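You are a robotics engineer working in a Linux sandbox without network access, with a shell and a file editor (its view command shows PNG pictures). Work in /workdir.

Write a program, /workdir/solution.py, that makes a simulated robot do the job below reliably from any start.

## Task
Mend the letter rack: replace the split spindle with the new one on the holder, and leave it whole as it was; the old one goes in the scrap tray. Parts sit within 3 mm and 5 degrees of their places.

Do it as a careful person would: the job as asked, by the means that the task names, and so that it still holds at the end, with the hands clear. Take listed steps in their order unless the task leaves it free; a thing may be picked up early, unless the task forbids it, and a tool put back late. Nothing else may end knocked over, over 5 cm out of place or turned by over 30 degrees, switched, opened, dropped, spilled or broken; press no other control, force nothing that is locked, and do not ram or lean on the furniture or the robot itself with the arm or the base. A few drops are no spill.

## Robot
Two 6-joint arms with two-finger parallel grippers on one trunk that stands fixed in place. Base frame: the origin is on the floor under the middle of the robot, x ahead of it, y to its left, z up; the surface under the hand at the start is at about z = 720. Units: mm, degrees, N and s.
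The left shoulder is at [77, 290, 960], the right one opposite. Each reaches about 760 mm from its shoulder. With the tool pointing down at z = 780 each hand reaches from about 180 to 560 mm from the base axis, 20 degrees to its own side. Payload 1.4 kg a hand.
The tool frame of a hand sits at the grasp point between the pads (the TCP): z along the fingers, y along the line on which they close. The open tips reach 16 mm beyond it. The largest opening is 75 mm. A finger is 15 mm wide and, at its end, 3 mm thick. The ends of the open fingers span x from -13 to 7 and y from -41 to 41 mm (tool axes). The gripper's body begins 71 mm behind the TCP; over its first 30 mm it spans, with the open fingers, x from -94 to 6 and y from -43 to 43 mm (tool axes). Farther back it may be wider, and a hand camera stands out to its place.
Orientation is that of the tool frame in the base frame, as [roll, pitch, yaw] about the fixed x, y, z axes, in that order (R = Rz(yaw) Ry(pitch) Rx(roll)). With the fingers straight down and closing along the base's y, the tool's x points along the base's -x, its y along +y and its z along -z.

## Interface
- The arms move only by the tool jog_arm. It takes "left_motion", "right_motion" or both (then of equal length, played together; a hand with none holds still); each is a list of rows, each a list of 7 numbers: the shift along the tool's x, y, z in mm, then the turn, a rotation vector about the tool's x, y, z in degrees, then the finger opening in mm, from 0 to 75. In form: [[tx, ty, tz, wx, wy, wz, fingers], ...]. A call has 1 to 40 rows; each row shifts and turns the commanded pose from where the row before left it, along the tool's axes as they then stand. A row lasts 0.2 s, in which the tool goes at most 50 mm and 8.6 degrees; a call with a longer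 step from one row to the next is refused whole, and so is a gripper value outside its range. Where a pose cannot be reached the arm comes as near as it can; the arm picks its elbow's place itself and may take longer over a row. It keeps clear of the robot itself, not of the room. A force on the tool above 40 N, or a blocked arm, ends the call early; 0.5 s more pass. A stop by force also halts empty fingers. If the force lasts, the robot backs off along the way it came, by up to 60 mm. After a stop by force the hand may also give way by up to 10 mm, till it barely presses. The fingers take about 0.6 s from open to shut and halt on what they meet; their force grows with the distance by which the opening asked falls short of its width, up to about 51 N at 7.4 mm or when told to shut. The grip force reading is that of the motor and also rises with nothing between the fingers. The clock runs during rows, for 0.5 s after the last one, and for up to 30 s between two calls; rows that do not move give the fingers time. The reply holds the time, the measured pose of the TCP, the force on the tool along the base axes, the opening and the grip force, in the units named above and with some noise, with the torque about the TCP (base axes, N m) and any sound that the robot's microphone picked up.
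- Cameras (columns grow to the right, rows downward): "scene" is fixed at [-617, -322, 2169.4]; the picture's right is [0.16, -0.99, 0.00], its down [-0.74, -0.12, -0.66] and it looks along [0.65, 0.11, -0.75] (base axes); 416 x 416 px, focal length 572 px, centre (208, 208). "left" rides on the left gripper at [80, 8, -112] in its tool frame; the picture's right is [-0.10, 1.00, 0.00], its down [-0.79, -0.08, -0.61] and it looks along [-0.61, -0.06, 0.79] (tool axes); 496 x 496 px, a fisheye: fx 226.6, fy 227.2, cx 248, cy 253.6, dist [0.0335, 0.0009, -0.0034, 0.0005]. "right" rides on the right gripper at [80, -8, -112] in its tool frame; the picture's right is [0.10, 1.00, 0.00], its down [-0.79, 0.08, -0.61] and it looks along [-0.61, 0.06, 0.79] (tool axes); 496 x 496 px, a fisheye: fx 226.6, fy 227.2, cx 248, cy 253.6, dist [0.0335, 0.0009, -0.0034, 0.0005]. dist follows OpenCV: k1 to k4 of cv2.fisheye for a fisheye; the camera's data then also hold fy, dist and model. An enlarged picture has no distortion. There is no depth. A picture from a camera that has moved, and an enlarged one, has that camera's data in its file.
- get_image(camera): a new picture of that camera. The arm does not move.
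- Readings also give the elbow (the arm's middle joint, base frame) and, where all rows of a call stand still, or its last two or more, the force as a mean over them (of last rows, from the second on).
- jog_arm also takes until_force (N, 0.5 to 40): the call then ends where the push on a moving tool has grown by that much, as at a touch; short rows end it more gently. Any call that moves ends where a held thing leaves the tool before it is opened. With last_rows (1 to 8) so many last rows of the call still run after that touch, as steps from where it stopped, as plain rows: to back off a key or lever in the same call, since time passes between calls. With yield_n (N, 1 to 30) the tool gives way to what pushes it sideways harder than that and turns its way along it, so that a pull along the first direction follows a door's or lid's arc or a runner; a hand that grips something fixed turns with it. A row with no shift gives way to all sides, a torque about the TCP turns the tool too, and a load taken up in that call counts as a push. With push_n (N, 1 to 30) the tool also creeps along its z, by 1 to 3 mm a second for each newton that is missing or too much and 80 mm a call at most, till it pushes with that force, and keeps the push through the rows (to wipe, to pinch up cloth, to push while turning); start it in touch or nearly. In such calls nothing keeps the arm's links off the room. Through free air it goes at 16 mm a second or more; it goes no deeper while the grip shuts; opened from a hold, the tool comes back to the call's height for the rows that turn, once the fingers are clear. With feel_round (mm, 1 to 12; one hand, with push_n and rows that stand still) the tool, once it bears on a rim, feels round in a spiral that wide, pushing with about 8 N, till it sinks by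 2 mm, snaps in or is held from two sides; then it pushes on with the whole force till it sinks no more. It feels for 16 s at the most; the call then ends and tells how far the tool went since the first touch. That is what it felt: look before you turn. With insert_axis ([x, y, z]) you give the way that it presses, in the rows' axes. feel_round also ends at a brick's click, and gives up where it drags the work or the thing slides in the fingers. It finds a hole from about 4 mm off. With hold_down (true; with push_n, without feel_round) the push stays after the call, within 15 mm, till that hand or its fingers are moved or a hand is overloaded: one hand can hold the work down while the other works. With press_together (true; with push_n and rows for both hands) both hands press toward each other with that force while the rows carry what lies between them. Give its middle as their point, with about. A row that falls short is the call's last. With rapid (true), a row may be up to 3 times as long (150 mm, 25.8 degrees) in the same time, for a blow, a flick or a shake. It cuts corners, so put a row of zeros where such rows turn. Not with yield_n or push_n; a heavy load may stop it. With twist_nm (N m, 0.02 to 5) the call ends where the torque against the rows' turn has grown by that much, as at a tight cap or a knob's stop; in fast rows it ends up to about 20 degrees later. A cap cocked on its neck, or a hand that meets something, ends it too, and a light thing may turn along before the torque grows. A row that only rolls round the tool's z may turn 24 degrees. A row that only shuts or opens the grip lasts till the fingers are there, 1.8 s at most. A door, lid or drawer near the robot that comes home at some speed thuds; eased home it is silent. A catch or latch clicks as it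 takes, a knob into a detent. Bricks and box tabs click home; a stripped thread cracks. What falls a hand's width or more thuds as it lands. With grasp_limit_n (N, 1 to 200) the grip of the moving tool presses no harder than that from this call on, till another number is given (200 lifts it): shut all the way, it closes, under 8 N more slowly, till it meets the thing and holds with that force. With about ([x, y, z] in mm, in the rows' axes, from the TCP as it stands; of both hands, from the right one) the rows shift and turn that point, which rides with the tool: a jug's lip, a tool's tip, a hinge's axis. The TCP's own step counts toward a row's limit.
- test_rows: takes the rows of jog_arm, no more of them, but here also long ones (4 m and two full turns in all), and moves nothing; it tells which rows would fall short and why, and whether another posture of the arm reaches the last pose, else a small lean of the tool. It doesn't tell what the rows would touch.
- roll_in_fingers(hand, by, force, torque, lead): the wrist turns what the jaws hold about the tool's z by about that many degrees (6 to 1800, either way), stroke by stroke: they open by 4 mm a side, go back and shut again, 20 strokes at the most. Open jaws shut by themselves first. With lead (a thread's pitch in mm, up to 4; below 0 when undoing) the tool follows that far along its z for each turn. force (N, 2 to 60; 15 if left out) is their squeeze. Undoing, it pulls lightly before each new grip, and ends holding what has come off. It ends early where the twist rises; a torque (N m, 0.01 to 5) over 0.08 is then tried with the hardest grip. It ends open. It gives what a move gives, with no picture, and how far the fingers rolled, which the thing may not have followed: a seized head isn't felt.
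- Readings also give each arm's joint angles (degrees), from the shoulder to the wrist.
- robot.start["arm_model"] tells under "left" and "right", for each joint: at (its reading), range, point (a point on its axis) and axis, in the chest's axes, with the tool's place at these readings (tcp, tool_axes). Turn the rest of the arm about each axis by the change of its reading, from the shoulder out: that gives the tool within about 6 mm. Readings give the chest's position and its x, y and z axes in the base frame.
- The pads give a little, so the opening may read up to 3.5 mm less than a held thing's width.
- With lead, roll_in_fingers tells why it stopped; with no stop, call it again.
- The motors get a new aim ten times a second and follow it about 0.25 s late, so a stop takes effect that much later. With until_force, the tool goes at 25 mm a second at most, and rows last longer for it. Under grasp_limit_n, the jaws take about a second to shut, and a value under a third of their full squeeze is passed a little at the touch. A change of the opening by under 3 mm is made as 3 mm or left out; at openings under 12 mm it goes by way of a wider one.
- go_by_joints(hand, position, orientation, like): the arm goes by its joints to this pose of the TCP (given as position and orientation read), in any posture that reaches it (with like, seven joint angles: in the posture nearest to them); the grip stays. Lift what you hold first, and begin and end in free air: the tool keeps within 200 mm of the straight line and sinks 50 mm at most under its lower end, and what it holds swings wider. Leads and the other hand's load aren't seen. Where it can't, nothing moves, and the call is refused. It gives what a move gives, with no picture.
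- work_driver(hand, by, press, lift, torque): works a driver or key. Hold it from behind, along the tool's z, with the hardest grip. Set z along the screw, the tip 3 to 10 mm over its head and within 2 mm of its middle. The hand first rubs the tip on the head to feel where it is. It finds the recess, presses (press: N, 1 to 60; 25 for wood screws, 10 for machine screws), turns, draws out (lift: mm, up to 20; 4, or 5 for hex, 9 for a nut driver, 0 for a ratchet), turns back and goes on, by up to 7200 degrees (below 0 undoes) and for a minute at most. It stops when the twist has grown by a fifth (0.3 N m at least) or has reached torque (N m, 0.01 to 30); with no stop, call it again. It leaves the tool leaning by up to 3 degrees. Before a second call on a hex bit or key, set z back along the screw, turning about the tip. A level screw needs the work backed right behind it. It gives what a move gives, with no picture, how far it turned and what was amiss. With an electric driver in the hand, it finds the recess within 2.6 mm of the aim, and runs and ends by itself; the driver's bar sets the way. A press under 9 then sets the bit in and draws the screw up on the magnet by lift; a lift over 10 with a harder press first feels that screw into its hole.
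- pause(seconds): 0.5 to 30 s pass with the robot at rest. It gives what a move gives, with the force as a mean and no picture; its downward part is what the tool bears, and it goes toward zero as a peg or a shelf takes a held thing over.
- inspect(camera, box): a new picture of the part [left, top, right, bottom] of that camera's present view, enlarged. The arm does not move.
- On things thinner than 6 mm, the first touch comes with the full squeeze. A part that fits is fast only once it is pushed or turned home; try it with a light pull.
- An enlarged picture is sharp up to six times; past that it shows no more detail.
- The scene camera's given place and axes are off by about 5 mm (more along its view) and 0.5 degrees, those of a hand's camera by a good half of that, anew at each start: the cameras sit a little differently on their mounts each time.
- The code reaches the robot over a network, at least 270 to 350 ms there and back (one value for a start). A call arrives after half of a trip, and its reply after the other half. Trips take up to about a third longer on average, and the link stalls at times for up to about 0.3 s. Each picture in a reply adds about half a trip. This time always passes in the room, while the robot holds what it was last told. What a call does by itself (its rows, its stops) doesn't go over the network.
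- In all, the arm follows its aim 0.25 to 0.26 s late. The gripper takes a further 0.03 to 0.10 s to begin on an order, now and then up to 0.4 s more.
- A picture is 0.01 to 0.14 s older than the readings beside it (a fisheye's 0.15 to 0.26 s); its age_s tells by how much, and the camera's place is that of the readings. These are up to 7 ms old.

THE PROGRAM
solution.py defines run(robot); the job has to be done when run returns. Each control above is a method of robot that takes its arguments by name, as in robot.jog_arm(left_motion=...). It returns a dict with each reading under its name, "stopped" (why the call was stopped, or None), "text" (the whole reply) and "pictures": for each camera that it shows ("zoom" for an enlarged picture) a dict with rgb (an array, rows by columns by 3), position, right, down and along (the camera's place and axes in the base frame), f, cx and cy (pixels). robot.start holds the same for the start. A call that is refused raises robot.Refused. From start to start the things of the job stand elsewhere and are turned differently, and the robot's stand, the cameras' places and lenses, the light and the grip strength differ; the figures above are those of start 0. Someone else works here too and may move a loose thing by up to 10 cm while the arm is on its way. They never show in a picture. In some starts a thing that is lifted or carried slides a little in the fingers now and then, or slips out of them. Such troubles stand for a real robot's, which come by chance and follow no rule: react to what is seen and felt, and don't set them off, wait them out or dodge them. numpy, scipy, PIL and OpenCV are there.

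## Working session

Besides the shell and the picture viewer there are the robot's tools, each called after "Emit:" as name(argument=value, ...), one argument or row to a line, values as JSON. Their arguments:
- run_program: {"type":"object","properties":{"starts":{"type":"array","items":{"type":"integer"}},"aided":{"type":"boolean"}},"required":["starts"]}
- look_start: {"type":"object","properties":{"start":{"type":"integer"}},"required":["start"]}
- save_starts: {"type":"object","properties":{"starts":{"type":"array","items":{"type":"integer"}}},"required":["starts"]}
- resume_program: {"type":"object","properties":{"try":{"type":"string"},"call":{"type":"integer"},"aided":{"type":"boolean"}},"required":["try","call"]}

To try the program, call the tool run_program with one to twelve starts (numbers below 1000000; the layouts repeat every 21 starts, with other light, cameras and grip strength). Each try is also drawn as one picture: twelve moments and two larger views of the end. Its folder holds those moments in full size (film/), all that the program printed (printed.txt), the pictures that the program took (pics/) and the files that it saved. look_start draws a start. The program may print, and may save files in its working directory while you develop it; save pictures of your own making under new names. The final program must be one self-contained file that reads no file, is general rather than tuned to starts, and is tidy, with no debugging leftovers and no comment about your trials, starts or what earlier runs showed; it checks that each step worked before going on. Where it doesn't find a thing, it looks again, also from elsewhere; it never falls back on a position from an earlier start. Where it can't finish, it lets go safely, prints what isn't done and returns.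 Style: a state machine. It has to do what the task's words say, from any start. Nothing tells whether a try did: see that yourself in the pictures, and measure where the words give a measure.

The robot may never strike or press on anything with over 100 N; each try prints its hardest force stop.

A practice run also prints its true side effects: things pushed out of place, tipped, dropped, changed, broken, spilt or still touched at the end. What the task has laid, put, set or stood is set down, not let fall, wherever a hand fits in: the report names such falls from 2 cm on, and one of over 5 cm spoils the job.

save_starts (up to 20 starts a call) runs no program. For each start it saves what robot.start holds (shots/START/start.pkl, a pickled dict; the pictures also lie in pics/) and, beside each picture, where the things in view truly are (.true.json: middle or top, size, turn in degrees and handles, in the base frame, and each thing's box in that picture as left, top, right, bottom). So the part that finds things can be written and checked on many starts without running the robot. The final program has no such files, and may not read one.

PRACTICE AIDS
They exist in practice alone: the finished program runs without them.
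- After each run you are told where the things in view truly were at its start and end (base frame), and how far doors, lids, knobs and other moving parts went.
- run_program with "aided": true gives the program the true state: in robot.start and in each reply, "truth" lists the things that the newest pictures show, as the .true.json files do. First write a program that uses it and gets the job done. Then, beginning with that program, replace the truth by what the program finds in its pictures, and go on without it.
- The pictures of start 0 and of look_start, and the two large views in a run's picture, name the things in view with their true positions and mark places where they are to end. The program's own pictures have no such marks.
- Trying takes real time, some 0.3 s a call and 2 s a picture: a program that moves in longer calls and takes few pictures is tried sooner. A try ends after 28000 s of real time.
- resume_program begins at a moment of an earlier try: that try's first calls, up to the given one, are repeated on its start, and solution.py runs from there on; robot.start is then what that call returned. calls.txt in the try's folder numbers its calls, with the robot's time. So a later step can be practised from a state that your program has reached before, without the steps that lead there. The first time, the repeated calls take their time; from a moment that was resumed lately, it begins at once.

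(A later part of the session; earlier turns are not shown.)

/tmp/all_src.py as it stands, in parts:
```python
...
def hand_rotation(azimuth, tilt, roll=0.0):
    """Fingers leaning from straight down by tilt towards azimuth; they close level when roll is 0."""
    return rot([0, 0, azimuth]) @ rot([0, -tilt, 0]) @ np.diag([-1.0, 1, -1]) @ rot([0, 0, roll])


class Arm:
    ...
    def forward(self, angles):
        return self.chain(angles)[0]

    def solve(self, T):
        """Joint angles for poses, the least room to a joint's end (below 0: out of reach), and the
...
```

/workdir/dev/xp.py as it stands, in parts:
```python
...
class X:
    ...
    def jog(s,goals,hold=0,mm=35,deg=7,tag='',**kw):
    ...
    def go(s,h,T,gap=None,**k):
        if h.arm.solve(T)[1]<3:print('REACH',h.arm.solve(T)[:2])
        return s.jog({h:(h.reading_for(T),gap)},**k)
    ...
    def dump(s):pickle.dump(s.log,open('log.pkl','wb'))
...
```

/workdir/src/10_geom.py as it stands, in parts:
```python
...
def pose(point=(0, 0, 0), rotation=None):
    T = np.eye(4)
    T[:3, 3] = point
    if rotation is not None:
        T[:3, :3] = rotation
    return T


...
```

```bash
cd /workdir && cat src/40_vision.py src/50_kinematics.py src/60_hand.py
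```

```text
# ----------------------------------------------------------------------------
# Seeing: colours, and fitting the solids' outlines to pictures
# ----------------------------------------------------------------------------

# Colour, then mean and spread of log(red / green), log(blue / green) and log(brightness).
PALETTE = [
    (TABLE, (-0.30, -0.03, 4.5), (0.09, 0.09, 0.45)),
    (TABLE, (-0.30, 0.12, 3.8), (0.10, 0.10, 0.35)),
    (DARK, (0.40, -0.22, 3.8), (0.14, 0.13, 0.55)),
    (PALE, (0.12, -0.33, 4.8), (0.08, 0.14, 0.45)),
    (GREY, (0.0, 0.02, 3.8), (0.07, 0.08, 0.55)),
    (RED, (0.95, -0.10, 4.3), (0.25, 0.15, 0.45)),
    (PAPER, (0.03, -0.03, 5.2), (0.05, 0.07, 0.30)),
    (WALL, (0.12, -0.70, 4.7), (0.07, 0.15, 0.45)),
]


def colour_shares(rgb):
    """How likely each pixel is to show each colour."""
    logs = np.log(rgb + 2.0)
    features = np.stack([logs[..., 0] - logs[..., 1], logs[..., 2] - logs[..., 1], logs.mean(-1)], -1)
    shares = np.zeros(rgb.shape[:-1] + (WALL + 1,), np.float32)
    for colour, mean, spread in PALETTE:
        off = (((features - np.float32(mean)) / np.float32(spread)) ** 2).sum(-1)
        shares[..., colour] += (1 + off / 8) ** -5.5 / np.prod(spread)
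    return shares / shares.sum(-1, keepdims=True)


def picture_pose(picture):
    axes = np.array([picture["right"], picture["down"], picture["along"]], float).T
    return pose(picture["position"], Rotation.from_matrix(axes).as_matrix())


class View:
    """A picture with its lens, taken from a camera frame."""

    def __init__(self, picture, camera):
        self.camera = camera
        self.rgb = cv2.GaussianBlur(np.float32(picture["rgb"]), (0, 0), 0.7)
        self.size = self.rgb.shape[0]
        self.focal = np.array([picture["f"], picture.get("fy", picture["f"])])
        self.centre = np.array([picture["cx"], picture["cy"]]) - 0.5
        self.dist = picture["dist"] if picture.get("model") == "fisheye" else None
        self._shares = None

    @property
    def shares(self):
        if self._shares is None:
            self._shares = colour_shares(self.rgb)
        return self._shares

    def _bend(self, angle):
        return angle * np.polyval([*self.dist[::-1], 1], angle * angle)

    def pixels(self, points):
        """Where points of the base frame show."""
        points = apply(inverse(self.camera.world), points)
        if self.dist is None:
            flat = points[..., :2] / np.maximum(points[..., 2:], 1e-3)
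        else:
            angle = np.arctan2(norm(points[..., :2]), points[..., 2])
            flat = unit(points[..., :2]) * self._bend(np.minimum(angle, 1.5))[..., None]
        return flat * self.focal + self.centre

    def rays(self, pixels):
        flat = (pixels - self.centre) / self.focal
        if self.dist is None:
            rays = unit(np.concatenate([flat, np.ones_like(flat[..., :1])], -1))
        else:
            angles = np.linspace(0, 1.6, 200)
            angle = np.interp(norm(flat), self._bend(angles), angles)[..., None]
            rays = np.concatenate([unit(flat) * np.sin(angle), np.cos(angle)], -1)
        return rays @ self.camera.world[:3, :3].T

    def inside(self, pixels, margin=2.0):
        ok = ((pixels > margin) & (pixels < self.size - 1 - margin)).all(-1)
        if self.dist is not None:
            ok &= norm(pixels - self.centre) < 0.52 * self.size - margin
        return ok

    def cast(self, bodies, pixels):
        """Depth, body index and colour of the nearest solid at each pixel (-1: none)."""
        rays = self.rays(pixels)
        depth = np.full(len(rays), np.inf)
        owner, colour = np.full(len(rays), -1), np.full(len(rays), -1)
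        for index, body in enumerate(bodies):
            back = inverse(body.world)
            eye, local = apply(back, self.camera.point), rays @ back[:3, :3].T
            for solid in body.solids:
                t = solid.hit(eye, local)
                nearer = t < depth
                depth[nearer], owner[nearer], colour[nearer] = t[nearer], index, solid.colour
        return depth, owner, colour

    def sample(self, pixels):
        pixels = np.float32(pixels)
        return cv2.remap(self.rgb, pixels[..., 0], pixels[..., 1], cv2.INTER_LINEAR,
                         borderMode=cv2.BORDER_REPLICATE)


class Edges:
    """Points along the visible outline of a body, and the picture's edges near them."""

    SPACING = 3.0

    def __init__(self, view, body, bodies):
        self.view, self.body = view, body
        eye = apply(inverse(body.world), view.camera.point)
        pieces = np.concatenate([solid.outline(eye) for solid in body.solids])
        ends = view.pixels(apply(body.world, pieces))
        run = np.r_[0, np.cumsum(np.minimum(norm(ends[:, 1] - ends[:, 0]), 3 * view.size))]
        spots = np.arange(self.SPACING / 2, run[-1], self.SPACING)
        index = np.searchsorted(run, spots) - 1
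        along = pieces[index, 1] - pieces[index, 0]
        points = pieces[index, 0] + along * ((spots - run[index]) / np.diff(run)[index])[:, None]
        world = apply(body.world, points)
        pixels = view.pixels(world)
        seen = view.inside(pixels, 4)
        points, world, pixels, along = points[seen], world[seen], pixels[seen], along[seen]
        tangent = unit(view.pixels(apply(body.world, points + 0.05 * unit(along))) - pixels)
        normal = np.stack([tangent[:, 1], -tangent[:, 0]], 1)
        hits = view.cast(bodies, np.concatenate([pixels - 0.4 * normal, pixels + 0.4 * normal]))
        depth, owner, colour = (values.reshape(2, -1) for values in hits)
        distance = norm(world - view.camera.point)
        slack = 1.0 + 12 * np.sqrt(distance / view.focal[0]) / 3
        own = (owner == bodies.index(body)) & (np.abs(depth - distance) < slack)
        keep = own.any(0) & (depth.min(0) > distance - slack)
        if isinstance(body.solids[0], Turned):
            keep &= ~own.all(0)
        self.points, self.pixels, self.normal = points[keep], pixels[keep], normal[keep]
        self.colours = colour[:, keep]
        self.scale = view.focal[0] / distance[keep]
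        self.clear = self.colours[0] != self.colours[1]
        self.found, self.weight = self.pixels, np.zeros(len(self.points))

    def search(self, reach):
        """Looks up to reach mm across the outline for an edge with the right colours beside it."""
        if not len(self.points):
            return
        reach = np.maximum(reach * self.scale, 2.0)
        half = int(min(reach.max(), 70)) + 6
        steps = np.arange(-half, half + 1)
        spots = self.pixels[:, None] + steps[:, None] * self.normal[:, None]
        tangent = self.normal[:, None, ::-1] * [1, -1]
        rgb = sum(self.view.sample(spots + k * tangent) for k in (-1, 0, 1)) / 3
        shares = colour_shares(rgb)
        rows = np.arange(len(spots))
        own = [shares[rows, :, colour] for colour in self.colours]
        sides = [np.where(self.colours[k][:, None] < 0, (1 - own[1 - k] + shares[..., TABLE]) / 2, own[k])
                 for k in (0, 1)]
        before = (sides[0][:, :-8] + sides[0][:, 1:-7] + sides[0][:, 2:-6]) / 3
        after = (sides[1][:, 6:-2] + sides[1][:, 7:-1] + sides[1][:, 8:]) / 3
        slope = norm(rgb[:, 2:] - rgb[:, :-2])
        left, step, right = slope[:, 2:-4], slope[:, 3:-3], slope[:, 4:-2]
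        steps = steps[4:-4]
        merit = np.sqrt(before * after) * step ** 2 / (step ** 2 + 12.0 ** 2)
        merit *= (step >= left) & (step > right) & self.view.inside(spots[:, 4:-4])
        best = (merit * np.maximum(1.2 - (steps / reach[:, None]) ** 2, 0)).argmax(1)
        left, step, right, merit = (values[rows, best] for values in (left, step, right, merit))
        offset = steps[best] + 0.5 * (left - right) / np.minimum(left - 2 * step + right, -1e-6)
        merit[(np.abs(offset) > 1.1 * reach) | (merit < 0.1)] = 0
        self.found = self.pixels + self.normal * np.where(merit > 0, offset, 0)[:, None]
        self.weight = merit * np.where(self.clear, 1.0, 0.3)

    def misses(self):
        """Distances from the outline to the edges found, in pixels."""
        return ((self.view.pixels(apply(self.body.world, self.points)) - self.found) * self.normal).sum(1)

    def agreeing(self):
        return self.clear & (self.weight > 0) & (np.abs(self.misses()) < np.maximum(1.0, 0.6 * self.scale))


class Fit:
    """Moves the free frames until the outlines of the bodies lie on the pictures' edges.

    free maps each frame to how far off it may be: mm along and degrees about its own axes.
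    Things in hiding only cover the bodies.
    """

    def __init__(self, views, bodies, free, reach=6.0, hiding=()):
        self.start = {frame: frame.state() for frame in free}
        self.free = {frame: np.array(spread, float) for frame, spread in free.items()}
        self.values = np.zeros(sum(np.count_nonzero(spread) for spread in self.free.values()))
        reaches = [reach]
        while reaches[-1] > 1.2:
            reaches.append(reaches[-1] * 0.6)
        for reach in [reach] + reaches + reaches[-1:]:
            self.edges = [Edges(view, body, [*bodies, *hiding]) for view in views for body in bodies]
            self.edges = [edges for edges in self.edges if len(edges.points)]
            for edges in self.edges:
                edges.search(reach)
            if self.edges and len(self.values):
                self._solve(reach)

    def _place(self, values):
        used = 0
        for frame, spread in self.free.items():
            change, count = np.zeros(len(spread)), np.count_nonzero(spread)
            change[spread > 0] = values[used:used + count] * spread[spread > 0]
            frame.adjust(self.start[frame], change)
            used += count

    def _misses(self, values):
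        self._place(values)
        return np.concatenate([edges.misses() for edges in self.edges])

    def _solve(self, reach):
        weight = np.concatenate([edges.weight for edges in self.edges])
        scale = np.concatenate([edges.scale for edges in self.edges])
        noise = np.hypot(1.5, 0.6 * scale) * max(1.0, reach / 2)
        misses = self._misses(self.values)
        identity = np.eye(len(self.values))
        slopes = np.stack([self._misses(self.values + 1e-3 * row) - misses for row in identity], 1) / 1e-3
        change = np.zeros(len(self.values))
        for width in np.geomspace(0.6, 0.2, 10):
            off = (misses + slopes @ change) / np.maximum(width * reach * scale, 0.6)
            weighted = slopes.T * (weight / noise ** 2 / (1 + off ** 2) ** 2)
            self.stiffness = weighted @ slopes + identity
            change = -np.linalg.solve(self.stiffness, weighted @ misses + self.values)
        self.values = self.values + change
        self._place(self.values)

    def support(self, body):
        """The share of a body's outline that the pictures confirm, and the number of such points."""
        own = [edges for edges in self.edges if edges.body is body]
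        agreeing = sum(int(edges.agreeing().sum()) for edges in own)
        return agreeing / max(sum(int(edges.clear.sum()) for edges in own), 1), agreeing


# ----------------------------------------------------------------------------
# The arms' kinematics
# ----------------------------------------------------------------------------

SIDES = {"left": 1, "right": -1}
JOINTS = [0, 1, 3, 4, 5, 6]
STIFFNESS = np.array([80, 80, 80, 10, 10, 10]) * 1e3 * np.pi / 180  # N mm per degree


def hand_rotation(azimuth, tilt, roll=0.0):
    """Fingers leaning from straight down by tilt towards azimuth; they close level when roll is 0."""
    return rot([0, 0, azimuth]) @ rot([0, -tilt, 0]) @ np.diag([-1.0, 1, -1]) @ rot([0, 0, roll])


class Arm:
    """Forward and inverse kinematics, from the robot's own description of an arm."""

    def __init__(self, start, name):
        model = start["arm_model"][name]
        chest = pose(start["chest position"], np.array(start["chest axes"]).T)
        self.side = SIDES[name]
        self.at = np.array(model["at"])[JOINTS]
        self.limits = np.array(model["range"])[JOINTS]
        self.points = apply(chest, np.array(model["point"])[JOINTS])
        self.axes = unit(np.array(model["axis"])[JOINTS]) @ chest[:3, :3].T
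        self.tool = chest @ pose(model["tcp"], Rotation.from_matrix(np.array(model["tool_axes"]).T).as_matrix())
        square, points, _ = self.chain([0, 0, 90, 90, 90, 0])
        self.base = np.r_[points[0, :2], points[1, 2]]
        self.offset = points[1, 0] - points[0, 0]
        self.upper = points[2, 2] - points[1, 2]
        self.fore = (points[3] - points[2])[[0, 2]]
        self.link = points[3, 2] - points[4, 2]
        self.wrist = apply(inverse(square), np.r_[points[5, :2], points[4, 2]])

    def chain(self, angles):
        """The tool's pose, and a point and the direction of each joint's axis."""
        T, points, axes = np.eye(4), [], []
        for point, axis, turn in zip(self.points, self.axes, np.asarray(angles) - self.at):
            points.append(apply(T, point))
            axes.append(T[:3, :3] @ axis)
            R = rot(axis * turn)
            T = T @ pose(point - R @ point, R)
        return T @ self.tool, np.array(points), np.array(axes)

    def forward(self, angles):
        return self.chain(angles)[0]

    def solve(self, T):
        """Joint angles for poses, the least room to a joint's end (below 0: out of reach), and the
        places of the elbow and the two wrist joints."""
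        R = T[..., :3, :3]
        wrist = T[..., :3, 3] + R @ self.wrist - self.base
        out = unit(wrist * [1, 1, 0])
        fingers = R[..., 2]
        pitch = np.arctan2((fingers * out).sum(-1), -fingers[..., 2])
        aside = np.arcsin(np.clip((fingers * np.cross(UP, out)).sum(-1), -1, 1))
        far = norm(wrist[..., :2]) - self.offset - self.link * np.sin(pitch)
        high = wrist[..., 2] + self.link * np.cos(pitch)
        fore = norm(self.fore)
        cosine = (far ** 2 + high ** 2 - self.upper ** 2 - fore ** 2) / (2 * self.upper * fore)
        bend = np.arccos(np.clip(cosine, -1, 1))
        shoulder = np.arctan2(far, high) - np.arctan2(fore * np.sin(bend), self.upper + fore * np.cos(bend))
        elbow = bend + np.arctan2(self.fore[1], self.fore[0])
        axis = out * np.cos(pitch)[..., None] + UP * np.sin(pitch)[..., None]
        roll = np.arctan2((R[..., 1] * axis).sum(-1), -(R[..., 0] * axis).sum(-1))
        angles = np.degrees(np.stack([
            -self.side * np.arctan2(out[..., 1], out[..., 0]), shoulder, elbow,
            np.pi - pitch - shoulder - elbow, np.pi / 2 + self.side * aside, -self.side * roll], -1))
        room = np.minimum(angles - self.limits[:, 0], self.limits[:, 1] - angles).min(-1)
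        room = np.minimum(room, np.degrees(bend) - 14 - 100 * np.maximum(cosine - 1, 0))
        spots = [(self.upper * np.sin(shoulder), self.upper * np.cos(shoulder)), (far, high)]
        joints = [out * (self.offset + a)[..., None] + UP * b[..., None] for a, b in spots] + [wrist]
        return angles, room, np.stack(joints, -2) + self.base

    def give(self, angles, point, force):
        """How far the joints' aims must lead for the hand to push with a force at a point."""
        _, points, axes = self.chain(angles)
        return (np.cross(point - points, force) * axes).sum(1) / STIFFNESS


# ----------------------------------------------------------------------------
# A hand: where it truly is, and what it has been told
# ----------------------------------------------------------------------------

def read_pose(reply, name):
    rotation = Rotation.from_euler("xyz", reply[name + "_orientation"], degrees=True)
    return pose(reply[name + "_position"], rotation.as_matrix())


class Hand(Frame):
    """The true tool frame: the readings, corrected by joint errors that the pictures reveal."""

    def __init__(self, start, name):
        super().__init__()
        self.name = name
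        self.arm = Arm(start, name)
        self.errors = np.zeros(6)
        self.mount = Frame(None, self)
        self.fingers = [Body("finger", finger_solids(side), None, self) for side in (1, -1)]
        self.palm = Body("palm", palm_solids(), None, self)
        self.take(start)
        self.command = self.read
        self.opening = self.gap
        self.camera = Frame(inverse(self.read) @ picture_pose(start["pictures"][name]), self.mount)
        self.lens = View(start["pictures"][name], self.camera)

    def take(self, reply):
        """Takes over the readings of a reply."""
        self.read = read_pose(reply, self.name)
        self.angles = np.array(reply[self.name + "_joint angles"])[JOINTS]
        self.gap = reply[self.name + "_finger_gap"]
        self.force = np.array(reply[self.name + "_wrist_force"])
        for side, finger in zip((1, -1), self.fingers):
            finger.local = pose([0, side * self.gap / 2, 0])
        self._origin = self.read @ inverse(self.arm.forward(self.angles))
        self.adjust(self.errors, 0.0)

    def state(self):
        return self.errors

    def adjust(self, state, change):
        self.errors = state + change
        self.local = self._origin @ self.arm.forward(self.angles + self.errors)

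    @property
    def bodies(self):
        return [*self.fingers, self.palm]

    def reading_for(self, T):
        """What the readings will say when the tool is truly at T."""
        return self.arm.forward(self.arm.solve(T)[0] - self.errors)
```

```bash
cd /workdir && cat dev/xp.py dev/e5.py dev/mk.sh dev/lib.py dev/last.sh
```

```text
# ---- experiment helpers
import pickle
np.set_printoptions(precision=1,suppress=True,linewidth=170)
def overlay(view,edges):
    im=np.uint8(np.clip(view.rgb,0,255))[:,:,::-1].copy()
    for e in edges:
        if e.view is not view:continue
        px=view.pixels(apply(e.body.world,e.points))
        for p,a,c in zip(px,e.agreeing(),e.clear):
            q=np.round(p).astype(int)
            if 0<=q[0]<im.shape[1] and 0<=q[1]<im.shape[0]:
                im[q[1],q[0]]=(0,255,0) if a else ((255,0,255) if c else (255,200,0))
    return im
class X:
    def __init__(s,robot):
        s.r=robot;s.H={n:Hand(robot.start,n) for n in SIDES};s.L,s.R=s.H['left'],s.H['right'];s.n=0;s.log=[]
        th=robot.start['truth'];g=lambda n:[t for t in th if t['name']==n]
        t=g('split spindle')[0]
        rack=Body('rack',rack_solids(),flat_pose([*t['centre'][:2],720],t['yaw']))
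        B=[rack,Body('rail',rail_solids(),pose([0,0,RAIL_FOOT]),rack)]
        for x in (-1,0,1):B.append(Body('sp%d'%x,[Turned(SPINDLE,PALE if x else GREY)],pose([x*PITCH,0,SPINDLE_FOOT]),rack))
        for x in (-1,1):B.append(Body('fin%d'%x,[Turned(FINIAL,PALE)],pose([x*POST_X,0,FINIAL_FOOT]),rack))
        t=g('holder')[0];h=Body('holder',holder_solids(),flat_pose([*t['centre'][:2],720],t['yaw']))
        B+=[h,Body('new',[Turned(SPINDLE,PALE)],pose([0,0,HOLDER_FOOT]),h)]
        t=g('scrap tray')[0];B.append(Body('tray',tray_solids(),flat_pose([*t['centre'][:2],720],t['yaw'])))
        s.B={b.name:b for b in B};s.rack=rack;s.yaw=heading(rack.world[:3,0])
        s.scene=Frame(picture_pose(robot.start['pictures']['scene']));s.slens=View(robot.start['pictures']['scene'],s.scene)
        for h in s.H.values():
            Fit([h.lens],h.fingers,{h.mount:[3,3,3,0,0,0]},6,[h.palm]);h.first=True
    def P(s,*p):return apply(s.rack.world,p)
    def jog(s,goals,hold=0,mm=35,deg=7,tag='',**kw):
        "goals {hand:(command pose,gap)}"
        n=1
        for h,(T,g) in goals.items():
            n=max(n,int(np.ceil(norm(T[:3,3]-h.command[:3,3])/mm)),int(np.ceil(norm(rotvec(inverse(h.command)@T))/deg)))
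        M={}
        for h,(T,g) in goals.items():
            if g is not None:h.opening=g
            A=h.command;rv=rotvec(inverse(A)@T);d=T[:3,3]-A[:3,3]
            M[h.name+'_motion']=[[*map(float,(A[:3,:3]@rot(rv*i/n)).T@d/n),*map(float,rv/n),float(h.opening)] for i in range(n)]+[[0,0,0,0,0,0,float(h.opening)]]*hold
        r=s.r.jog_arm(**M,**kw);s.last=r
        for h in s.H.values():h.take(r)
        for h,(T,g) in goals.items():
            h.command=T
            if r['stopped'] and 'commanded pose is now' in r['stopped']:h.command=h.read
        extra=[l for l in r['text'].split('\n') if not l.startswith(('left_','right_','clock','chest','left joints','right joints'))]
        if tag is not None:
          for h in goals:print(tag,h.name[0],'t%.0f'%r['clock'],'at',apply(inverse(s.rack.world),h.point),'lag',h.read[:3,3]-h.command[:3,3],'%.1f'%norm(rotvec(inverse(h.command)@h.read)),'F',h.force,'gap',h.gap,r[h.name+'_finger_force'],extra or '')
        elif extra:print(extra)
        return r
    def go(s,h,T,gap=None,**k):
        if h.arm.solve(T)[1]<3:print('REACH',h.arm.solve(T)[:2])
        return s.jog({h:(h.reading_for(T),gap)},**k)
    def up(s,h,d,gap=None,**k):return s.jog({h:(shifted(h.command,np.array(d,float)),gap)},**k)
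    def settle(s,h,T,tol=.7,n=8,w=(1,1,.5)):
        for i in range(n):
            e=T[:3,3]-h.point
            if norm(e*w)<tol:break
            s.jog({h:(shifted(h.command,e*.8),None)},tag=None)
        print('settled',i,T[:3,3]-h.point,rotvec(T@inverse(h.world)))
    def pic(s,h,at=None,half=60):
        cam,lens,name=(s.scene,s.slens,'scene') if h is None else (h.camera,h.lens,h.name)
        if at is None:p=s.r.get_image(camera=name)['pictures'][name]
        else:
            u,v=np.clip(lens.pixels(np.array(at)),half,lens.size-half).astype(int)
            p=s.r.inspect(camera=name,box=[int(u-half),int(v-half),int(u+half),int(v+half)])['pictures']['zoom']
        s.log.append(dict(h=name,pic=p,last={k:v for k,v in s.last.items() if k!='pictures'},cam=cam.world,B={n:b.world for n,b in s.B.items()},H={n:(x.world,x.gap) for n,x in s.H.items()}))
        return View(p,cam)
    def look(s,h,at=None,half=60,free={},tag=''):
        V=[s.pic(h)]+([s.pic(h,at,half)] if at is not None else [])
        hid=s.L.bodies+s.R.bodies;T=h.world
        B=list(s.B.values())
        Fit(V[:1],B,{h:[2]*6 if h.first else [.7]*6,s.rack:[0]*6 if h.first else [3,3,0,0,0,2],s.B['holder']:[2,2,0,0,0,2],s.B['tray']:[2,2,0,0,0,2]},14 if h.first else 6,hid)
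        f=Fit(V,B,{h:[.7]*6,s.rack:[1,1,0,0,0,1],**free},2.5,hid);h.first=False
        print('look',tag,h.name[0],h.point-T[:3,3],h.errors,'rack',s.rack.point[:2],'%.1f'%heading(s.rack.world[:3,0]),' '.join('%s %.1f'%(n,f.support(b)[0]) for n,b in s.B.items()))
        for v in V:s.save(overlay(v,f.edges),tag)
        return f
    def save(s,im,tag=''):
        cv2.putText(im,'%d %s'%(s.n,tag),(5,20),0,.6,(0,255,255),2);cv2.imwrite('o%03d.png'%s.n,im);s.n+=1
    def snap(s,h,at=None,half=60,tag=''):
        v=s.pic(h,at,half);s.save(overlay(v,[]),tag)
    def dump(s):pickle.dump(s.log,open('log.pkl','wb'))
def grasp(point,R,pad=(-4,0,7)):return pose(np.array(point)-R@np.array(pad,float),R)
def lean_rot(az,toward,tilt):
    "level heading az, fingers leaning by tilt towards heading toward"
    return rot([0,0,toward])@rot([0,-tilt,0])@rot([0,0,-toward])@hand_rotation(az,0)
def push(x,h,q,point,F,gap=None,**k):
    "q: read joint angles at contact"
    return x.jog({h:(h.arm.forward(q+h.arm.give(q+h.errors,point,np.array(F,float))),gap)},**k)
def run(robot):
    x=X(robot);R,L=x.R,x.L
    A=lambda z=0:grasp(x.P(22,0,90+z),lean_rot(0,-85,30),(1,0,16))
    G=lambda z=0:grasp(x.P(74,0,105.6+z),lean_rot(10,95,8))
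    x.go(R,shifted(G(70),[0,-80,0]),40)
    x.go(L,A(60),0);x.look(L)
    x.go(L,A(12));x.look(L,x.P(22,0,90));x.settle(L,A(6))
    x.go(R,shifted(G(50),[0,-20,0]),40);x.look(R)
    x.go(R,G(0),mm=15);x.look(R,x.P(74,0,100));x.settle(R,G(0))
    x.go(L,A(-4),mm=5,hold=2,tag='touch');qL=L.arm.solve(L.read)[0]
    for F in (10,20,28):push(x,L,qL,x.P(22,0,90),[0,0,-F],hold=2,mm=8,deg=2,tag='press%d'%F)
    x.look(L,x.P(22,0,90))
    x.look(R,x.P(74,0,100));x.settle(R,G(0))
    x.up(R,[0,0,0],0,hold=3,tag='shut');qR=R.arm.solve(R.read)[0];z0=R.point[2]
    x.snap(None,x.P(0,20,90),80)
    for F in range(4,36,2):
        r=push(x,R,qR,x.P(74,0,105),[0,0,F],hold=2,mm=8,deg=2,tag='pull%d'%F)
        if R.point[2]>z0+14 or r['stopped']:break
    x.snap(None,x.P(0,20,90),80);x.snap(R);x.snap(L,x.P(74,0,110),70)
    x.go(L,A(10),mm=8,deg=2)
    x.dump()
#!/bin/bash
cat /workdir/src/[1-6]*.py /workdir/dev/xp.py /workdir/dev/$1.py > /workdir/solution.py
import glob,pickle,json,sys,os
_src=''.join(open(f).read() for f in sorted(glob.glob('/workdir/src/*.py')))
open('/tmp/all_src.py','w').write(_src)
exec(compile(_src,'/tmp/all_src.py','exec'))
np.set_printoptions(precision=2,suppress=True,linewidth=170)
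from mont import mont
def readpose(r,h): return pose(r[h+'_position'],Rotation.from_euler('xyz',r[h+'_orientation'],degrees=True).as_matrix())
def things(i):
    th={}
    for c in ['scene','left','right']:
        for t in json.load(open(f'/workdir/shots/{i}/pics/000_{c}.true.json'))['things']:
            th[(t['name'],tuple(t.get('centre',t.get('top'))))]=t
    return list(th.values())
def start(i): return pickle.load(open(f'/workdir/shots/{i}/start.pkl','rb'))
def true_bodies(th):
    g=lambda n:[t for t in th if t['name']==n]
    t=g('split spindle')[0];fs=[np.array(f['centre']) for f in g('ball finial')]
    rack=Body('rack',rack_solids(),flat_pose([*t['centre'][:2],720],t['yaw']))
    B=[rack,Body('rail',rail_solids(),pose([0,0,RAIL_FOOT]),rack)]
    for x in (-1,0,1):B.append(Body('sp%d'%x,[Turned(SPINDLE,PALE if x else GREY)],pose([x*PITCH,0,SPINDLE_FOOT]),rack))
    for x in (-1,1):B.append(Body('fin%d'%x,[Turned(FINIAL,PALE)],pose([x*POST_X,0,FINIAL_FOOT]),rack))
    if g('holder'):
        t=g('holder')[0];h=Body('holder',holder_solids(),flat_pose([*t['centre'][:2],720],t['yaw']))
        B+=[h,Body('new',[Turned(SPINDLE,PALE)],pose([0,0,HOLDER_FOOT]),h)]
    if g('scrap tray'):
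        t=g('scrap tray')[0];B.append(Body('tray',tray_solids(),flat_pose([*t['centre'][:2],720],t['yaw'])))
    return {b.name:b for b in B}
def overlay(view,edges,z=1,found=True):
    im=cv2.resize(np.uint8(np.clip(view.rgb,0,255))[:,:,::-1],None,fx=z,fy=z,interpolation=cv2.INTER_CUBIC).copy()
    for e in edges:
        if e.view is not view:continue
        px=view.pixels(apply(e.body.world,e.points));ag=e.agreeing()
        for p,a,c,w in zip(px,ag,e.clear,e.weight):
            q=np.round((p+.5)*z-.5).astype(int)
            if 0<=q[0]<im.shape[1] and 0<=q[1]<im.shape[0]:
                im[q[1]:q[1]+(z>1)+1,q[0]:q[0]+(z>1)+1]=(0,255,0) if a else ((255,0,255) if c else (255,200,0))
    return im
#!/bin/bash
cd /workdir; d=$(ls -d runs/* | tail -1); echo $d; sed 's/  */ /g; s/\[ /[/g; s/ \]/]/g' $d/printed.txt
```

View /workdir/start0/pics/000_scene.png

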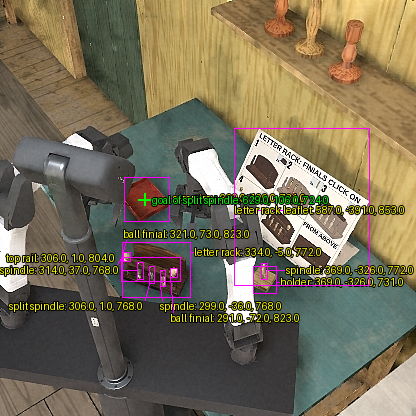

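```bash
cd /workdir && ls runs/ runs/009* view shots/0 shots/0/pics && cat dev/mm.py dev/tab.py dev/mont.py && python3 dev/tab.py 0 3; cat shots/0/pics/000_scene.true.json
```

```text
runs/:
002_start1
004_start13
005_start13
006_start12
007_start13
008_start13
009_start13

runs/009_start13:
calls.txt
film
film.png
log.pkl
o000.png
o001.png
o002.png
o003.png
o004.png
o005.png
o006.png
o007.png
o008.png
o009.png
o010.png
o011.png
o012.png
o013.png
pics
printed.txt
solution.py

shots/0:
pics
start.pkl

shots/0/pics:
000_left.json
000_left.png
000_left.true.json
000_right.json
000_right.png
000_right.true.json
000_scene.json
000_scene.png
000_scene.true.json

view:
a.png
b.png
m_left_0.png
m_scene_0.png
m_scene_12.png
import sys,cv2
sys.path.insert(0,'dev')
from mont import mont
out=sys.argv[1];cols=int(sys.argv[2])
ims=[cv2.imread(f) for f in sys.argv[3:]]
cv2.imwrite(out,mont(ims,cols))
import json,pickle,numpy as np,cv2,sys
for i in range(int(sys.argv[1]),int(sys.argv[2])):
    th={}
    for c in ['scene','left','right']:
        for t in json.load(open(f'shots/{i}/pics/000_{c}.true.json'))['things']:
            th[(t['name'],tuple(t.get('centre',t.get('top'))))]=t
    s=pickle.load(open(f'shots/{i}/start.pkl','rb'))
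    print('---',i,'cam',s['pictures']['scene']['position'],s['pictures']['scene']['f'],s['pictures']['scene']['rgb'].shape,'L',s['left_position'],'R',s['right_position'],s['chest position'],s['pictures']['left']['rgb'].shape,s['pictures']['left']['f'])
    for k,t in sorted(th.items()):
        if k[0] in('tray',):continue
        print('   ',k[0],k[1],t['size'],t['yaw'],t.get('foot_top_z'))
import pickle,numpy as np,cv2,sys
def mont(ims,cols):
    h=max(i.shape[0] for i in ims);w=max(i.shape[1] for i in ims)
    rows=(len(ims)+cols-1)//cols
    M=np.zeros((rows*h,cols*w,3),np.uint8)
    for k,i in enumerate(ims):
        M[k//cols*h:k//cols*h+i.shape[0],k%cols*w:k%cols*w+i.shape[1]]=i
    return M
if __name__=='__main__':
    cam=sys.argv[1];a,b=int(sys.argv[2]),int(sys.argv[3])
    ims=[]
    for i in range(a,b):
        s=pickle.load(open(f'shots/{i}/start.pkl','rb'))
        im=s['pictures'][cam]['rgb'][:,:,::-1].copy()
        cv2.putText(im,str(i),(5,20),0,0.7,(0,255,255),2)
        ims.append(im)
    cv2.imwrite(f'view/m_{cam}_{a}.png',mont(ims,4))
--- 0 cam [-617.  -322.  2169.4] 571.5 (416, 416, 3) L [310.8, 121.0, 991.9] R [303.6, -137.1, 1006.2] [0.1, 0.1, 960.0] (496, 496, 3) 226.6
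    ball finial (291.0, -72.0, 823.0) [21.0, 21.0, 26.0] -102.0 [811.0, 836.0]
    ball finial (321.0, 73.0, 823.0) [21.0, 21.0, 26.0] -102.0 [811.0, 836.0]
    holder (369.0, -326.0, 731.0) [60.0, 60.0, 22.0] -113.0 [720.0, 742.0]
    letter rack (334.0, -5.0, 772.0) [185.0, 88.0, 104.0] -102.0 [720.0, 824.0]
    letter rack leaflet (587.0, -391.0, 853.0) [420.0, 193.0, 265.0] -127.0 [720.0, 985.0]
    scrap tray (629.0, 106.0, 731.0) [150.0, 120.0, 22.0] -135.0 [720.0, 742.0]
    spindle (299.0, -36.0, 768.0) [14.0, 14.0, 84.0] -102.0 [726.0, 810.0]
    spindle (314.0, 37.0, 768.0) [14.0, 14.0, 84.0] -102.0 [726.0, 810.0]
    spindle (369.0, -326.0, 772.0) [14.0, 14.0, 84.0] -113.0 [730.0, 814.0]
    split spindle (306.0, 1.0, 768.0) [14.0, 14.0, 84.0] -102.0 [726.0, 810.0]
    top rail (306.0, 1.0, 804.0) [178.0, 20.0, 12.0] -102.0 [798.0, 810.0]
--- 1 cam [ 277.1  340.  1567.8] 424.7 (416, 416, 3) L [272.2, 30.0, 996.6] R [318.9, -232.4, 999.0] [0.1, 0.0, 959.8] (496, 496, 3) 226.6
    ball finial (467.0, -191.0, 823.0) [21.0, 21.0, 26.0] -161.0 [811.0, 836.0]
    ball finial (607.0, -143.0, 823.0) [21.0, 21.0, 26.0] -161.0 [811.0, 836.0]
    holder (529.0, -335.0, 731.0) [60.0, 60.0, 22.0] -103.0 [720.0, 742.0]
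    letter rack (546.0, -193.0, 772.0) [185.0, 88.0, 104.0] -161.0 [720.0, 824.0]
    scrap tray (471.0, 80.0, 731.0) [150.0, 120.0, 22.0] -161.0 [720.0, 742.0]
    spindle (502.0, -179.0, 768.0) [14.0, 14.0, 84.0] -161.0 [726.0, 810.0]
    spindle (529.0, -335.0, 772.0) [14.0, 14.0, 84.0] -103.0 [730.0, 814.0]
    spindle (572.0, -155.0, 768.0) [14.0, 14.0, 84.0] -161.0 [726.0, 810.0]
    split spindle (537.0, -167.0, 768.0) [14.0, 14.0, 84.0] -161.0 [726.0, 810.0]
    top rail (537.0, -167.0, 804.0) [178.0, 20.0, 12.0] -161.0 [798.0, 810.0]
--- 2 cam [ 515.3 -567.8 1504.2] 450.7 (416, 416, 3) L [255.6, 93.0, 1023.4] R [314.7, -108.9, 963.5] [0.1, -0.1, 959.9] (496, 496, 3) 226.6
    ball finial (327.0, 24.0, 823.0) [21.0, 21.0, 26.0] -47.0 [811.0, 836.0]
    ball finial (428.0, -84.0, 823.0) [21.0, 21.0, 26.0] -47.0 [811.0, 836.0]
    holder (603.0, -70.0, 731.0) [60.0, 60.0, 22.0] -6.0 [720.0, 742.0]
    letter rack (398.0, -11.0, 772.0) [185.0, 88.0, 104.0] -47.0 [720.0, 824.0]
    scrap tray (520.0, 165.0, 731.0) [150.0, 120.0, 22.0] -16.0 [720.0, 742.0]
    spindle (353.0, -3.0, 768.0) [14.0, 14.0, 84.0] -47.0 [726.0, 810.0]
    spindle (403.0, -57.0, 768.0) [14.0, 14.0, 84.0] -47.0 [726.0, 810.0]
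    spindle (603.0, -70.0, 772.0) [14.0, 14.0, 84.0] -6.0 [730.0, 814.0]
    split spindle (378.0, -30.0, 768.0) [14.0, 14.0, 84.0] -47.0 [726.0, 810.0]
    top rail (378.0, -30.0, 804.0) [178.0, 20.0, 12.0] -47.0 [798.0, 810.0]
{"time_s": 0.0, "things": [{"name": "letter rack", "centre": [334.0, -5.0, 772.0], "size": [185.0, 88.0, 104.0], "yaw": -102.0, "tilt": 0, "foot_top_z": [720.0, 824.0], "box": [122, 242, 190, 297]}, {"name": "spindle", "centre": [314.0, 37.0, 768.0], "size": [14.0, 14.0, 84.0], "yaw": -102.0, "tilt": 0, "foot_top_z": [726.0, 810.0], "box": [137, 262, 143, 279]}, {"name": "spindle", "centre": [369.0, -326.0, 772.0], "size": [14.0, 14.0, 84.0], "yaw": -113.0, "tilt": 0, "foot_top_z": [730.0, 814.0], "box": [261, 263, 267, 279]}, {"name": "spindle", "centre": [299.0, -36.0, 768.0], "size": [14.0, 14.0, 84.0], "yaw": -102.0, "tilt": 0, "foot_top_z": [726.0, 810.0], "box": [160, 270, 165, 286]}, {"name": "top rail", "centre": [306.0, 1.0, 804.0], "size": [178.0, 20.0, 12.0], "yaw": -102.0, "tilt": 0, "foot_top_z": [798.0, 810.0], "box": [121, 257, 180, 281]}, {"name": "ball finial", "centre": [321.0, 73.0, 823.0], "size": [21.0, 21.0, 26.0], "yaw": -102.0, "tilt": 0, "foot_top_z": [811.0, 836.0], "box": [123, 252, 130, 261]}, {"name": "ball finial", "centre": [291.0, -72.0, 823.0], "size": [21.0, 21.0, 26.0], "yaw": -102.0, "tilt": 0, "foot_top_z": [811.0, 836.0], "box": [170, 268, 177, 277]}, {"name": "split spindle", "centre": [306.0, 1.0, 768.0], "size": [14.0, 14.0, 84.0], "yaw": -102.0, "tilt": 0, "foot_top_z": [726.0, 810.0], "box": [149, 266, 154, 283]}, {"name": "tray", "top": [629.0, 106.0, 724.0], "size": [144.0, 114.0], "yaw": -135.0}, {"name": "holder", "centre": [369.0, -326.0, 731.0], "size": [60.0, 60.0, 22.0], "yaw": -113.0, "tilt": 0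, "foot_top_z": [720.0, 742.0], "box": [253, 266, 276, 293]}, {"name": "scrap tray", "centre": [629.0, 106.0, 731.0], "size": [150.0, 120.0, 22.0], "yaw": -135.0, "tilt": 0, "foot_top_z": [720.0, 742.0], "box": [124, 177, 169, 221]}, {"name": "letter rack leaflet", "centre": [587.0, -391.0, 853.0], "size": [420.0, 193.0, 265.0], "yaw": -127.0, "tilt": 0, "foot_top_z": [720.0, 985.0], "box": [234, 128, 369, 285]}]}
```

```bash
cd /workdir && cat runs/009_start13/printed.txt | sed 's/  */ /g' | cut -c1-250 && python3 dev/mm.py view/a.png 3 runs/009_start13/o00{6,7,8,9}.png runs/009_start13/o01{0,2}.png
```

```text
 r t2 at [156.8 -10.9 181.9] lag [ 0.3 -2. -0.6] 0.2 F [-4.5 -1.1 -0.5] gap 39.9 0.0 
 l t4 at [ 13.1 -1.3 164.2] lag [-2.4 0.5 0.3] 0.5 F [-2. -0.2 0.7] gap 0.0 39.4 
look l [-0.5 -0.2 -2.2] [ 0.9 -0.2 -0. 0.5 3.2 2.4] rack [427. 6.1] -85.0 rack 1.0 rail 0.8 sp-1 0.8 sp0 0.8 sp1 0.7 fin-1 0.9 fin1 0.7 holder 1.0 new 0.8 tray 0.8
 l t6 at [ 16.3 2.5 118.1] lag [ 1.6 -2.3 2.1] 0.5 F [-1.7 0.4 0.7] gap 0.0 39.4 
look l [-0.5 0. -0.7] [ 0.9 -0.2 0.1 0.4 3.4 2.3] rack [426.7 5.8] -85.1 rack 0.7 rail 0.9 sp-1 0.9 sp0 0.9 sp1 0.8 fin-1 1.0 fin1 0.9 holder 0.9 new 0.0 tray 0.0
settled 7 [ 1.2 -0.5 1.9] [-0.5 0.1 0.1]
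 r t18 at [ 96.7 -7.8 162.3] lag [-1.9 -1.8 -0.2] 0.2 F [-2.4 -1.4 -0.7] gap 39.9 0.1 
look r [-0.5 -6. 1.7] [-1.4 0.3 -0.5 1.3 -2.5 -2.5] rack [426.7 5.6] -85.1 rack 0.9 rail 0.9 sp-1 0.9 sp0 0.7 sp1 1.0 fin-1 0.8 fin1 1.0 holder 0.6 new 0.0 tray 0.9
 r t20 at [ 75.8 -3.1 115.3] lag [ 1. -0.5 2.8] 0.3 F [ 4. 2. -0.6] gap 39.9 0.0 
look r [-0.3 -1.8 -1.7] [-1.6 0.6 -0.6 1.5 -2.5 -2.5] rack [426.4 5. ] -85.3 rack 0.6 rail 0.9 sp-1 0.9 sp0 0.9 sp1 1.0 fin-1 0.9 fin1 1.0 holder 0.8 new 0.0 tray 0.9
settled 1 [-0.1 0.4 1.1] [-0. -0.3 -0. ]
touch l t25 at [ 14.3 2.1 106.8] lag [ 1.1 -0.3 6.8] 0.6 F [-1.2 -0.1 1.8] gap 0.0 39.7 
press10 l t27 at [ 12.1 2.3 104.2] lag [ 15.9 -22.5 39.8] 8.0 F [ 2. -0.3 10.3] gap 0.0 39.5 
press20 l t30 at [ 11.2 1.3 101.7] lag [ 34.6 -49. 74.7] 16.4 F [ 0.5 -0.5 19.1] gap 0.0 39.1 
press28 l t32 at [ 9.6 -2.2 98.4] lag [ 49.1 -71.3 97.2] 22.6 F [-0.1 -1. 26.1] gap 0.0 39.3 
look l [ 0.8 -2.9 1.3] [ 1.2 -0.2 -0. -0.1 3.2 2.3] rack [426.6 5.3] -86.6 rack 0.4 rail 0.5 sp-1 0.2 sp0 0.2 sp1 0.2 fin-1 0.5 fin1 0.0 holder 0.2 new 0.0 tray 0.0
look r [0.5 0.1 1.1] [-1.7 0.6 -0.8 1.7 -2.5 -2.6] rack [427. 5.1] -85.3 rack 0.7 rail 0.9 sp-1 0.8 sp0 0.9 sp1 0.9 fin-1 0.9 fin1 1.0 holder 0.9 new 0.0 tray 0.9
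settled 0 [0.3 0.3 0.1] [-0. -0.3 -0.1]
shut r t38 at [ 76. -4.7 110.5] lag [ 0.3 -0.9 -0.6] 0.4 F [ 1.7 -0.1 0.2] gap 19.8 50.7 
pull4 r t40 at [ 76.1 -5. 111.2] lag [ -2.1 -4. -11.2] 1.5 F [-0.4 -0.2 -3.3] gap 19.8 50.6 
pull6 r t42 at [ 75.8 -5.2 111.6] lag [ -3.1 -5.6 -16.7] 2.3 F [-0.4 -0.4 -5.4] gap 19.8 51.0 
pull8 r t43 at [ 75.8 -5.1 111.9] lag [ -3.8 -7.4 -22.4] 3.0 F [-0.4 -0.5 -7. ] gap 19.8 51.0 
pull10 r t45 at [ 69.1 1.7 135.2] lag [ 1.6 -1.6 -5.1] 0.8 F [ 0.8 1. -0.4] gap 19.8 51.2 ['heard: pop']
 l t51 at [ 13.5 0.1 113.4] lag [-1. 0.2 -0.5] 0.2 F [ 3.2 -1.3 -0.5] gap 0.0 38.8 
```

View /workdir/view/a.png

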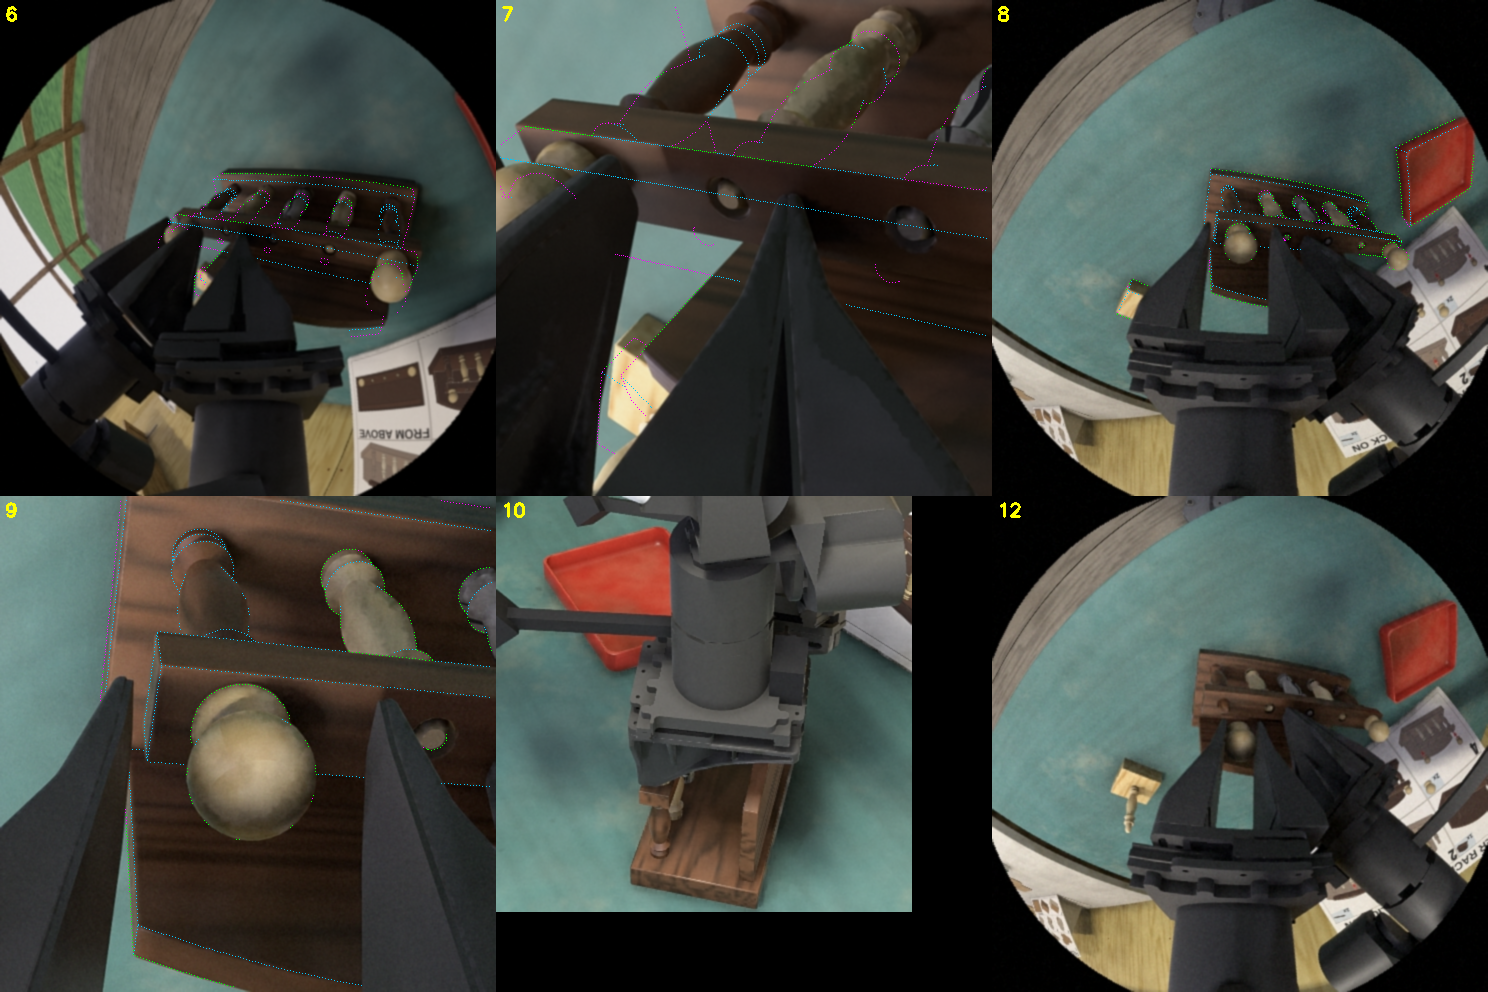

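```bash
cd /workdir && cat > dev/e6.py <<'EOF'
def run(robot):
    x=X(robot);R,L=x.R,x.L
    rng=np.random.default_rng(0);rec=[]
    for h,T in ((R,pose([420,-150,900],hand_rotation(15,10))),(L,pose([560,200,880],hand_rotation(-10,40)))):
        x.go(h,T,0)
        q=h.arm.solve(h.command)[0]
        def step(qc,hold=0):
            r=x.jog({h:(h.arm.forward(qc),None)},hold=hold,tag=None)
            rec.append((h.name,qc.copy(),h.arm.solve(h.read)[0],h.angles.copy(),h.force.copy(),r['clock'],hold))
        st=np.array([.1,.1,.1,.15,.15,.15])
        for sg,n in ((1,12),(-1,24),(1,16)):
            for i in range(n):
                q=q+sg*st;step(q)
        for i in range(3):step(q)
        q0=q.copy()
        for i in range(50):
            q=q0+rng.normal(size=6)*st*6;step(q)
            if i%5==0:step(q,3)
    pickle.dump(rec,open('rec.pkl','wb'))
EOF
dev/mk.sh e6
```

```text
(no output)
```

Emit:
run_program(
  starts=[13,12],
  aided=true,
)

```text
start 13: the program ran to its end; ended at 262 s after 232 calls; force stops 0; side effects: none; picture: runs/010_start13/film.png
truly, at the start (base frame, mm): letter rack middle [455.0, 9.0, 772.0], turned -85.0 degrees; spindle middle [424.0, 43.0, 768.0], turned -85.0 degrees; spindle middle [622.0, -148.0, 772.0], turned -22.0 degrees; spindle middle [430.0, -30.0, 768.0], turned -85.0 degrees; top rail middle [427.0, 6.0, 804.0], turned -85.0 degrees; ball finial middle [421.0, 80.0, 823.0], turned -85.0 degrees; ball finial middle [434.0, -67.0, 823.0], turned -85.0 degrees; split spindle middle [427.0, 6.0, 768.0], turned -85.0 degrees; tray top [318.0, 205.0, 724.0], turned -45.0 degrees; scrap tray middle [318.0, 205.0, 731.0], turned -45.0 degrees; letter rack leaflet middle [581.0, 289.0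, 853.0], turned -29.0 degrees; holder middle [622.0, -148.0, 731.0], turned -22.0 degrees
truly, at the end (base frame, mm): letter rack middle [455.0, 9.0, 772.0], turned -85.0 degrees; spindle middle [424.0, 43.0, 768.0], turned -85.0 degrees; spindle middle [622.0, -148.0, 772.0], turned -22.0 degrees; spindle middle [430.0, -30.0, 768.0], turned -85.0 degrees; top rail middle [427.0, 6.0, 804.0], turned -85.0 degrees; ball finial middle [421.0, 80.0, 823.0], turned -85.0 degrees; ball finial middle [434.0, -67.0, 823.0], turned -85.0 degrees; split spindle middle [427.0, 6.0, 768.0], turned -85.0 degrees; tray top [318.0, 205.0, 724.0], turned -45.0 degrees; letter rack leaflet middle [581.0, 289.0, 853.0], turned -29.0 degrees; holder middle [622.0, -148.0, 731.0], turned -22.0 degrees; scrap tray middle [318.0, 205.0, 731.0], turned -45.0 degrees
 r t2 at [156.2 -21.9 179.8] lag [-1.1 -1.6 -0.2] 0.2 F [1.4 1.3 0.6] gap 0.0 37.9 
 l t133 at [-183.4  148.4  160.5] lag [-1.1  1.3  0.5] 0.2 F [2.3 0.  0.7] gap 0.0 39.3

start 12: the program ran to its end; ended at 263 s after 232 calls; force stops 0; side effects: none; picture: runs/010_start12/film.png
truly, at the start (base frame, mm): letter rack middle [387.0, 1.0, 772.0], turned -116.0 degrees; spindle middle [378.0, 46.0, 768.0], turned -116.0 degrees; spindle middle [573.0, -110.0, 772.0], turned -62.0 degrees; spindle middle [345.0, -20.0, 768.0], turned -116.0 degrees; top rail middle [362.0, 13.0, 804.0], turned -116.0 degrees; ball finial middle [394.0, 80.0, 823.0], turned -116.0 degrees; ball finial middle [329.0, -54.0, 823.0], turned -116.0 degrees; split spindle middle [362.0, 13.0, 768.0], turned -116.0 degrees; tray top [312.0, 196.0, 724.0], turned 69.0 degrees; scrap tray middle [312.0, 196.0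, 731.0], turned 69.0 degrees; letter rack leaflet middle [569.0, 350.0, 853.0], turned -61.0 degrees; holder middle [573.0, -110.0, 731.0], turned -62.0 degrees
truly, at the end (base frame, mm): letter rack middle [387.0, 1.0, 772.0], turned -116.0 degrees; spindle middle [378.0, 46.0, 768.0], turned -116.0 degrees; spindle middle [573.0, -110.0, 772.0], turned -62.0 degrees; spindle middle [345.0, -20.0, 768.0], turned -116.0 degrees; top rail middle [362.0, 13.0, 804.0], turned -116.0 degrees; ball finial middle [394.0, 80.0, 823.0], turned -116.0 degrees; ball finial middle [329.0, -54.0, 823.0], turned -116.0 degrees; split spindle middle [362.0, 13.0, 768.0], turned -116.0 degrees; tray top [312.0, 196.0, 724.0], turned 69.0 degrees; letter rack leaflet middle [569.0, 350.0, 853.0], turned -61.0 degrees; holder middle [573.0, -110.0, 731.0], turned -62.0 degrees; scrap tray middle [312.0, 196.0, 731.0], turned 69.0 degrees
 r t2 at [121.  122.2 181. ] lag [-1.2  0.7  1. ] 0.2 F [-3.  -1.  -0.6] gap 0.0 36.7 
 l t134 at [-253.9   94.8  160.3] lag [-1.6 -0.3  0.3] 0.4 F [-3.3 -0.3  0.7] gap 0.0 40.2
```

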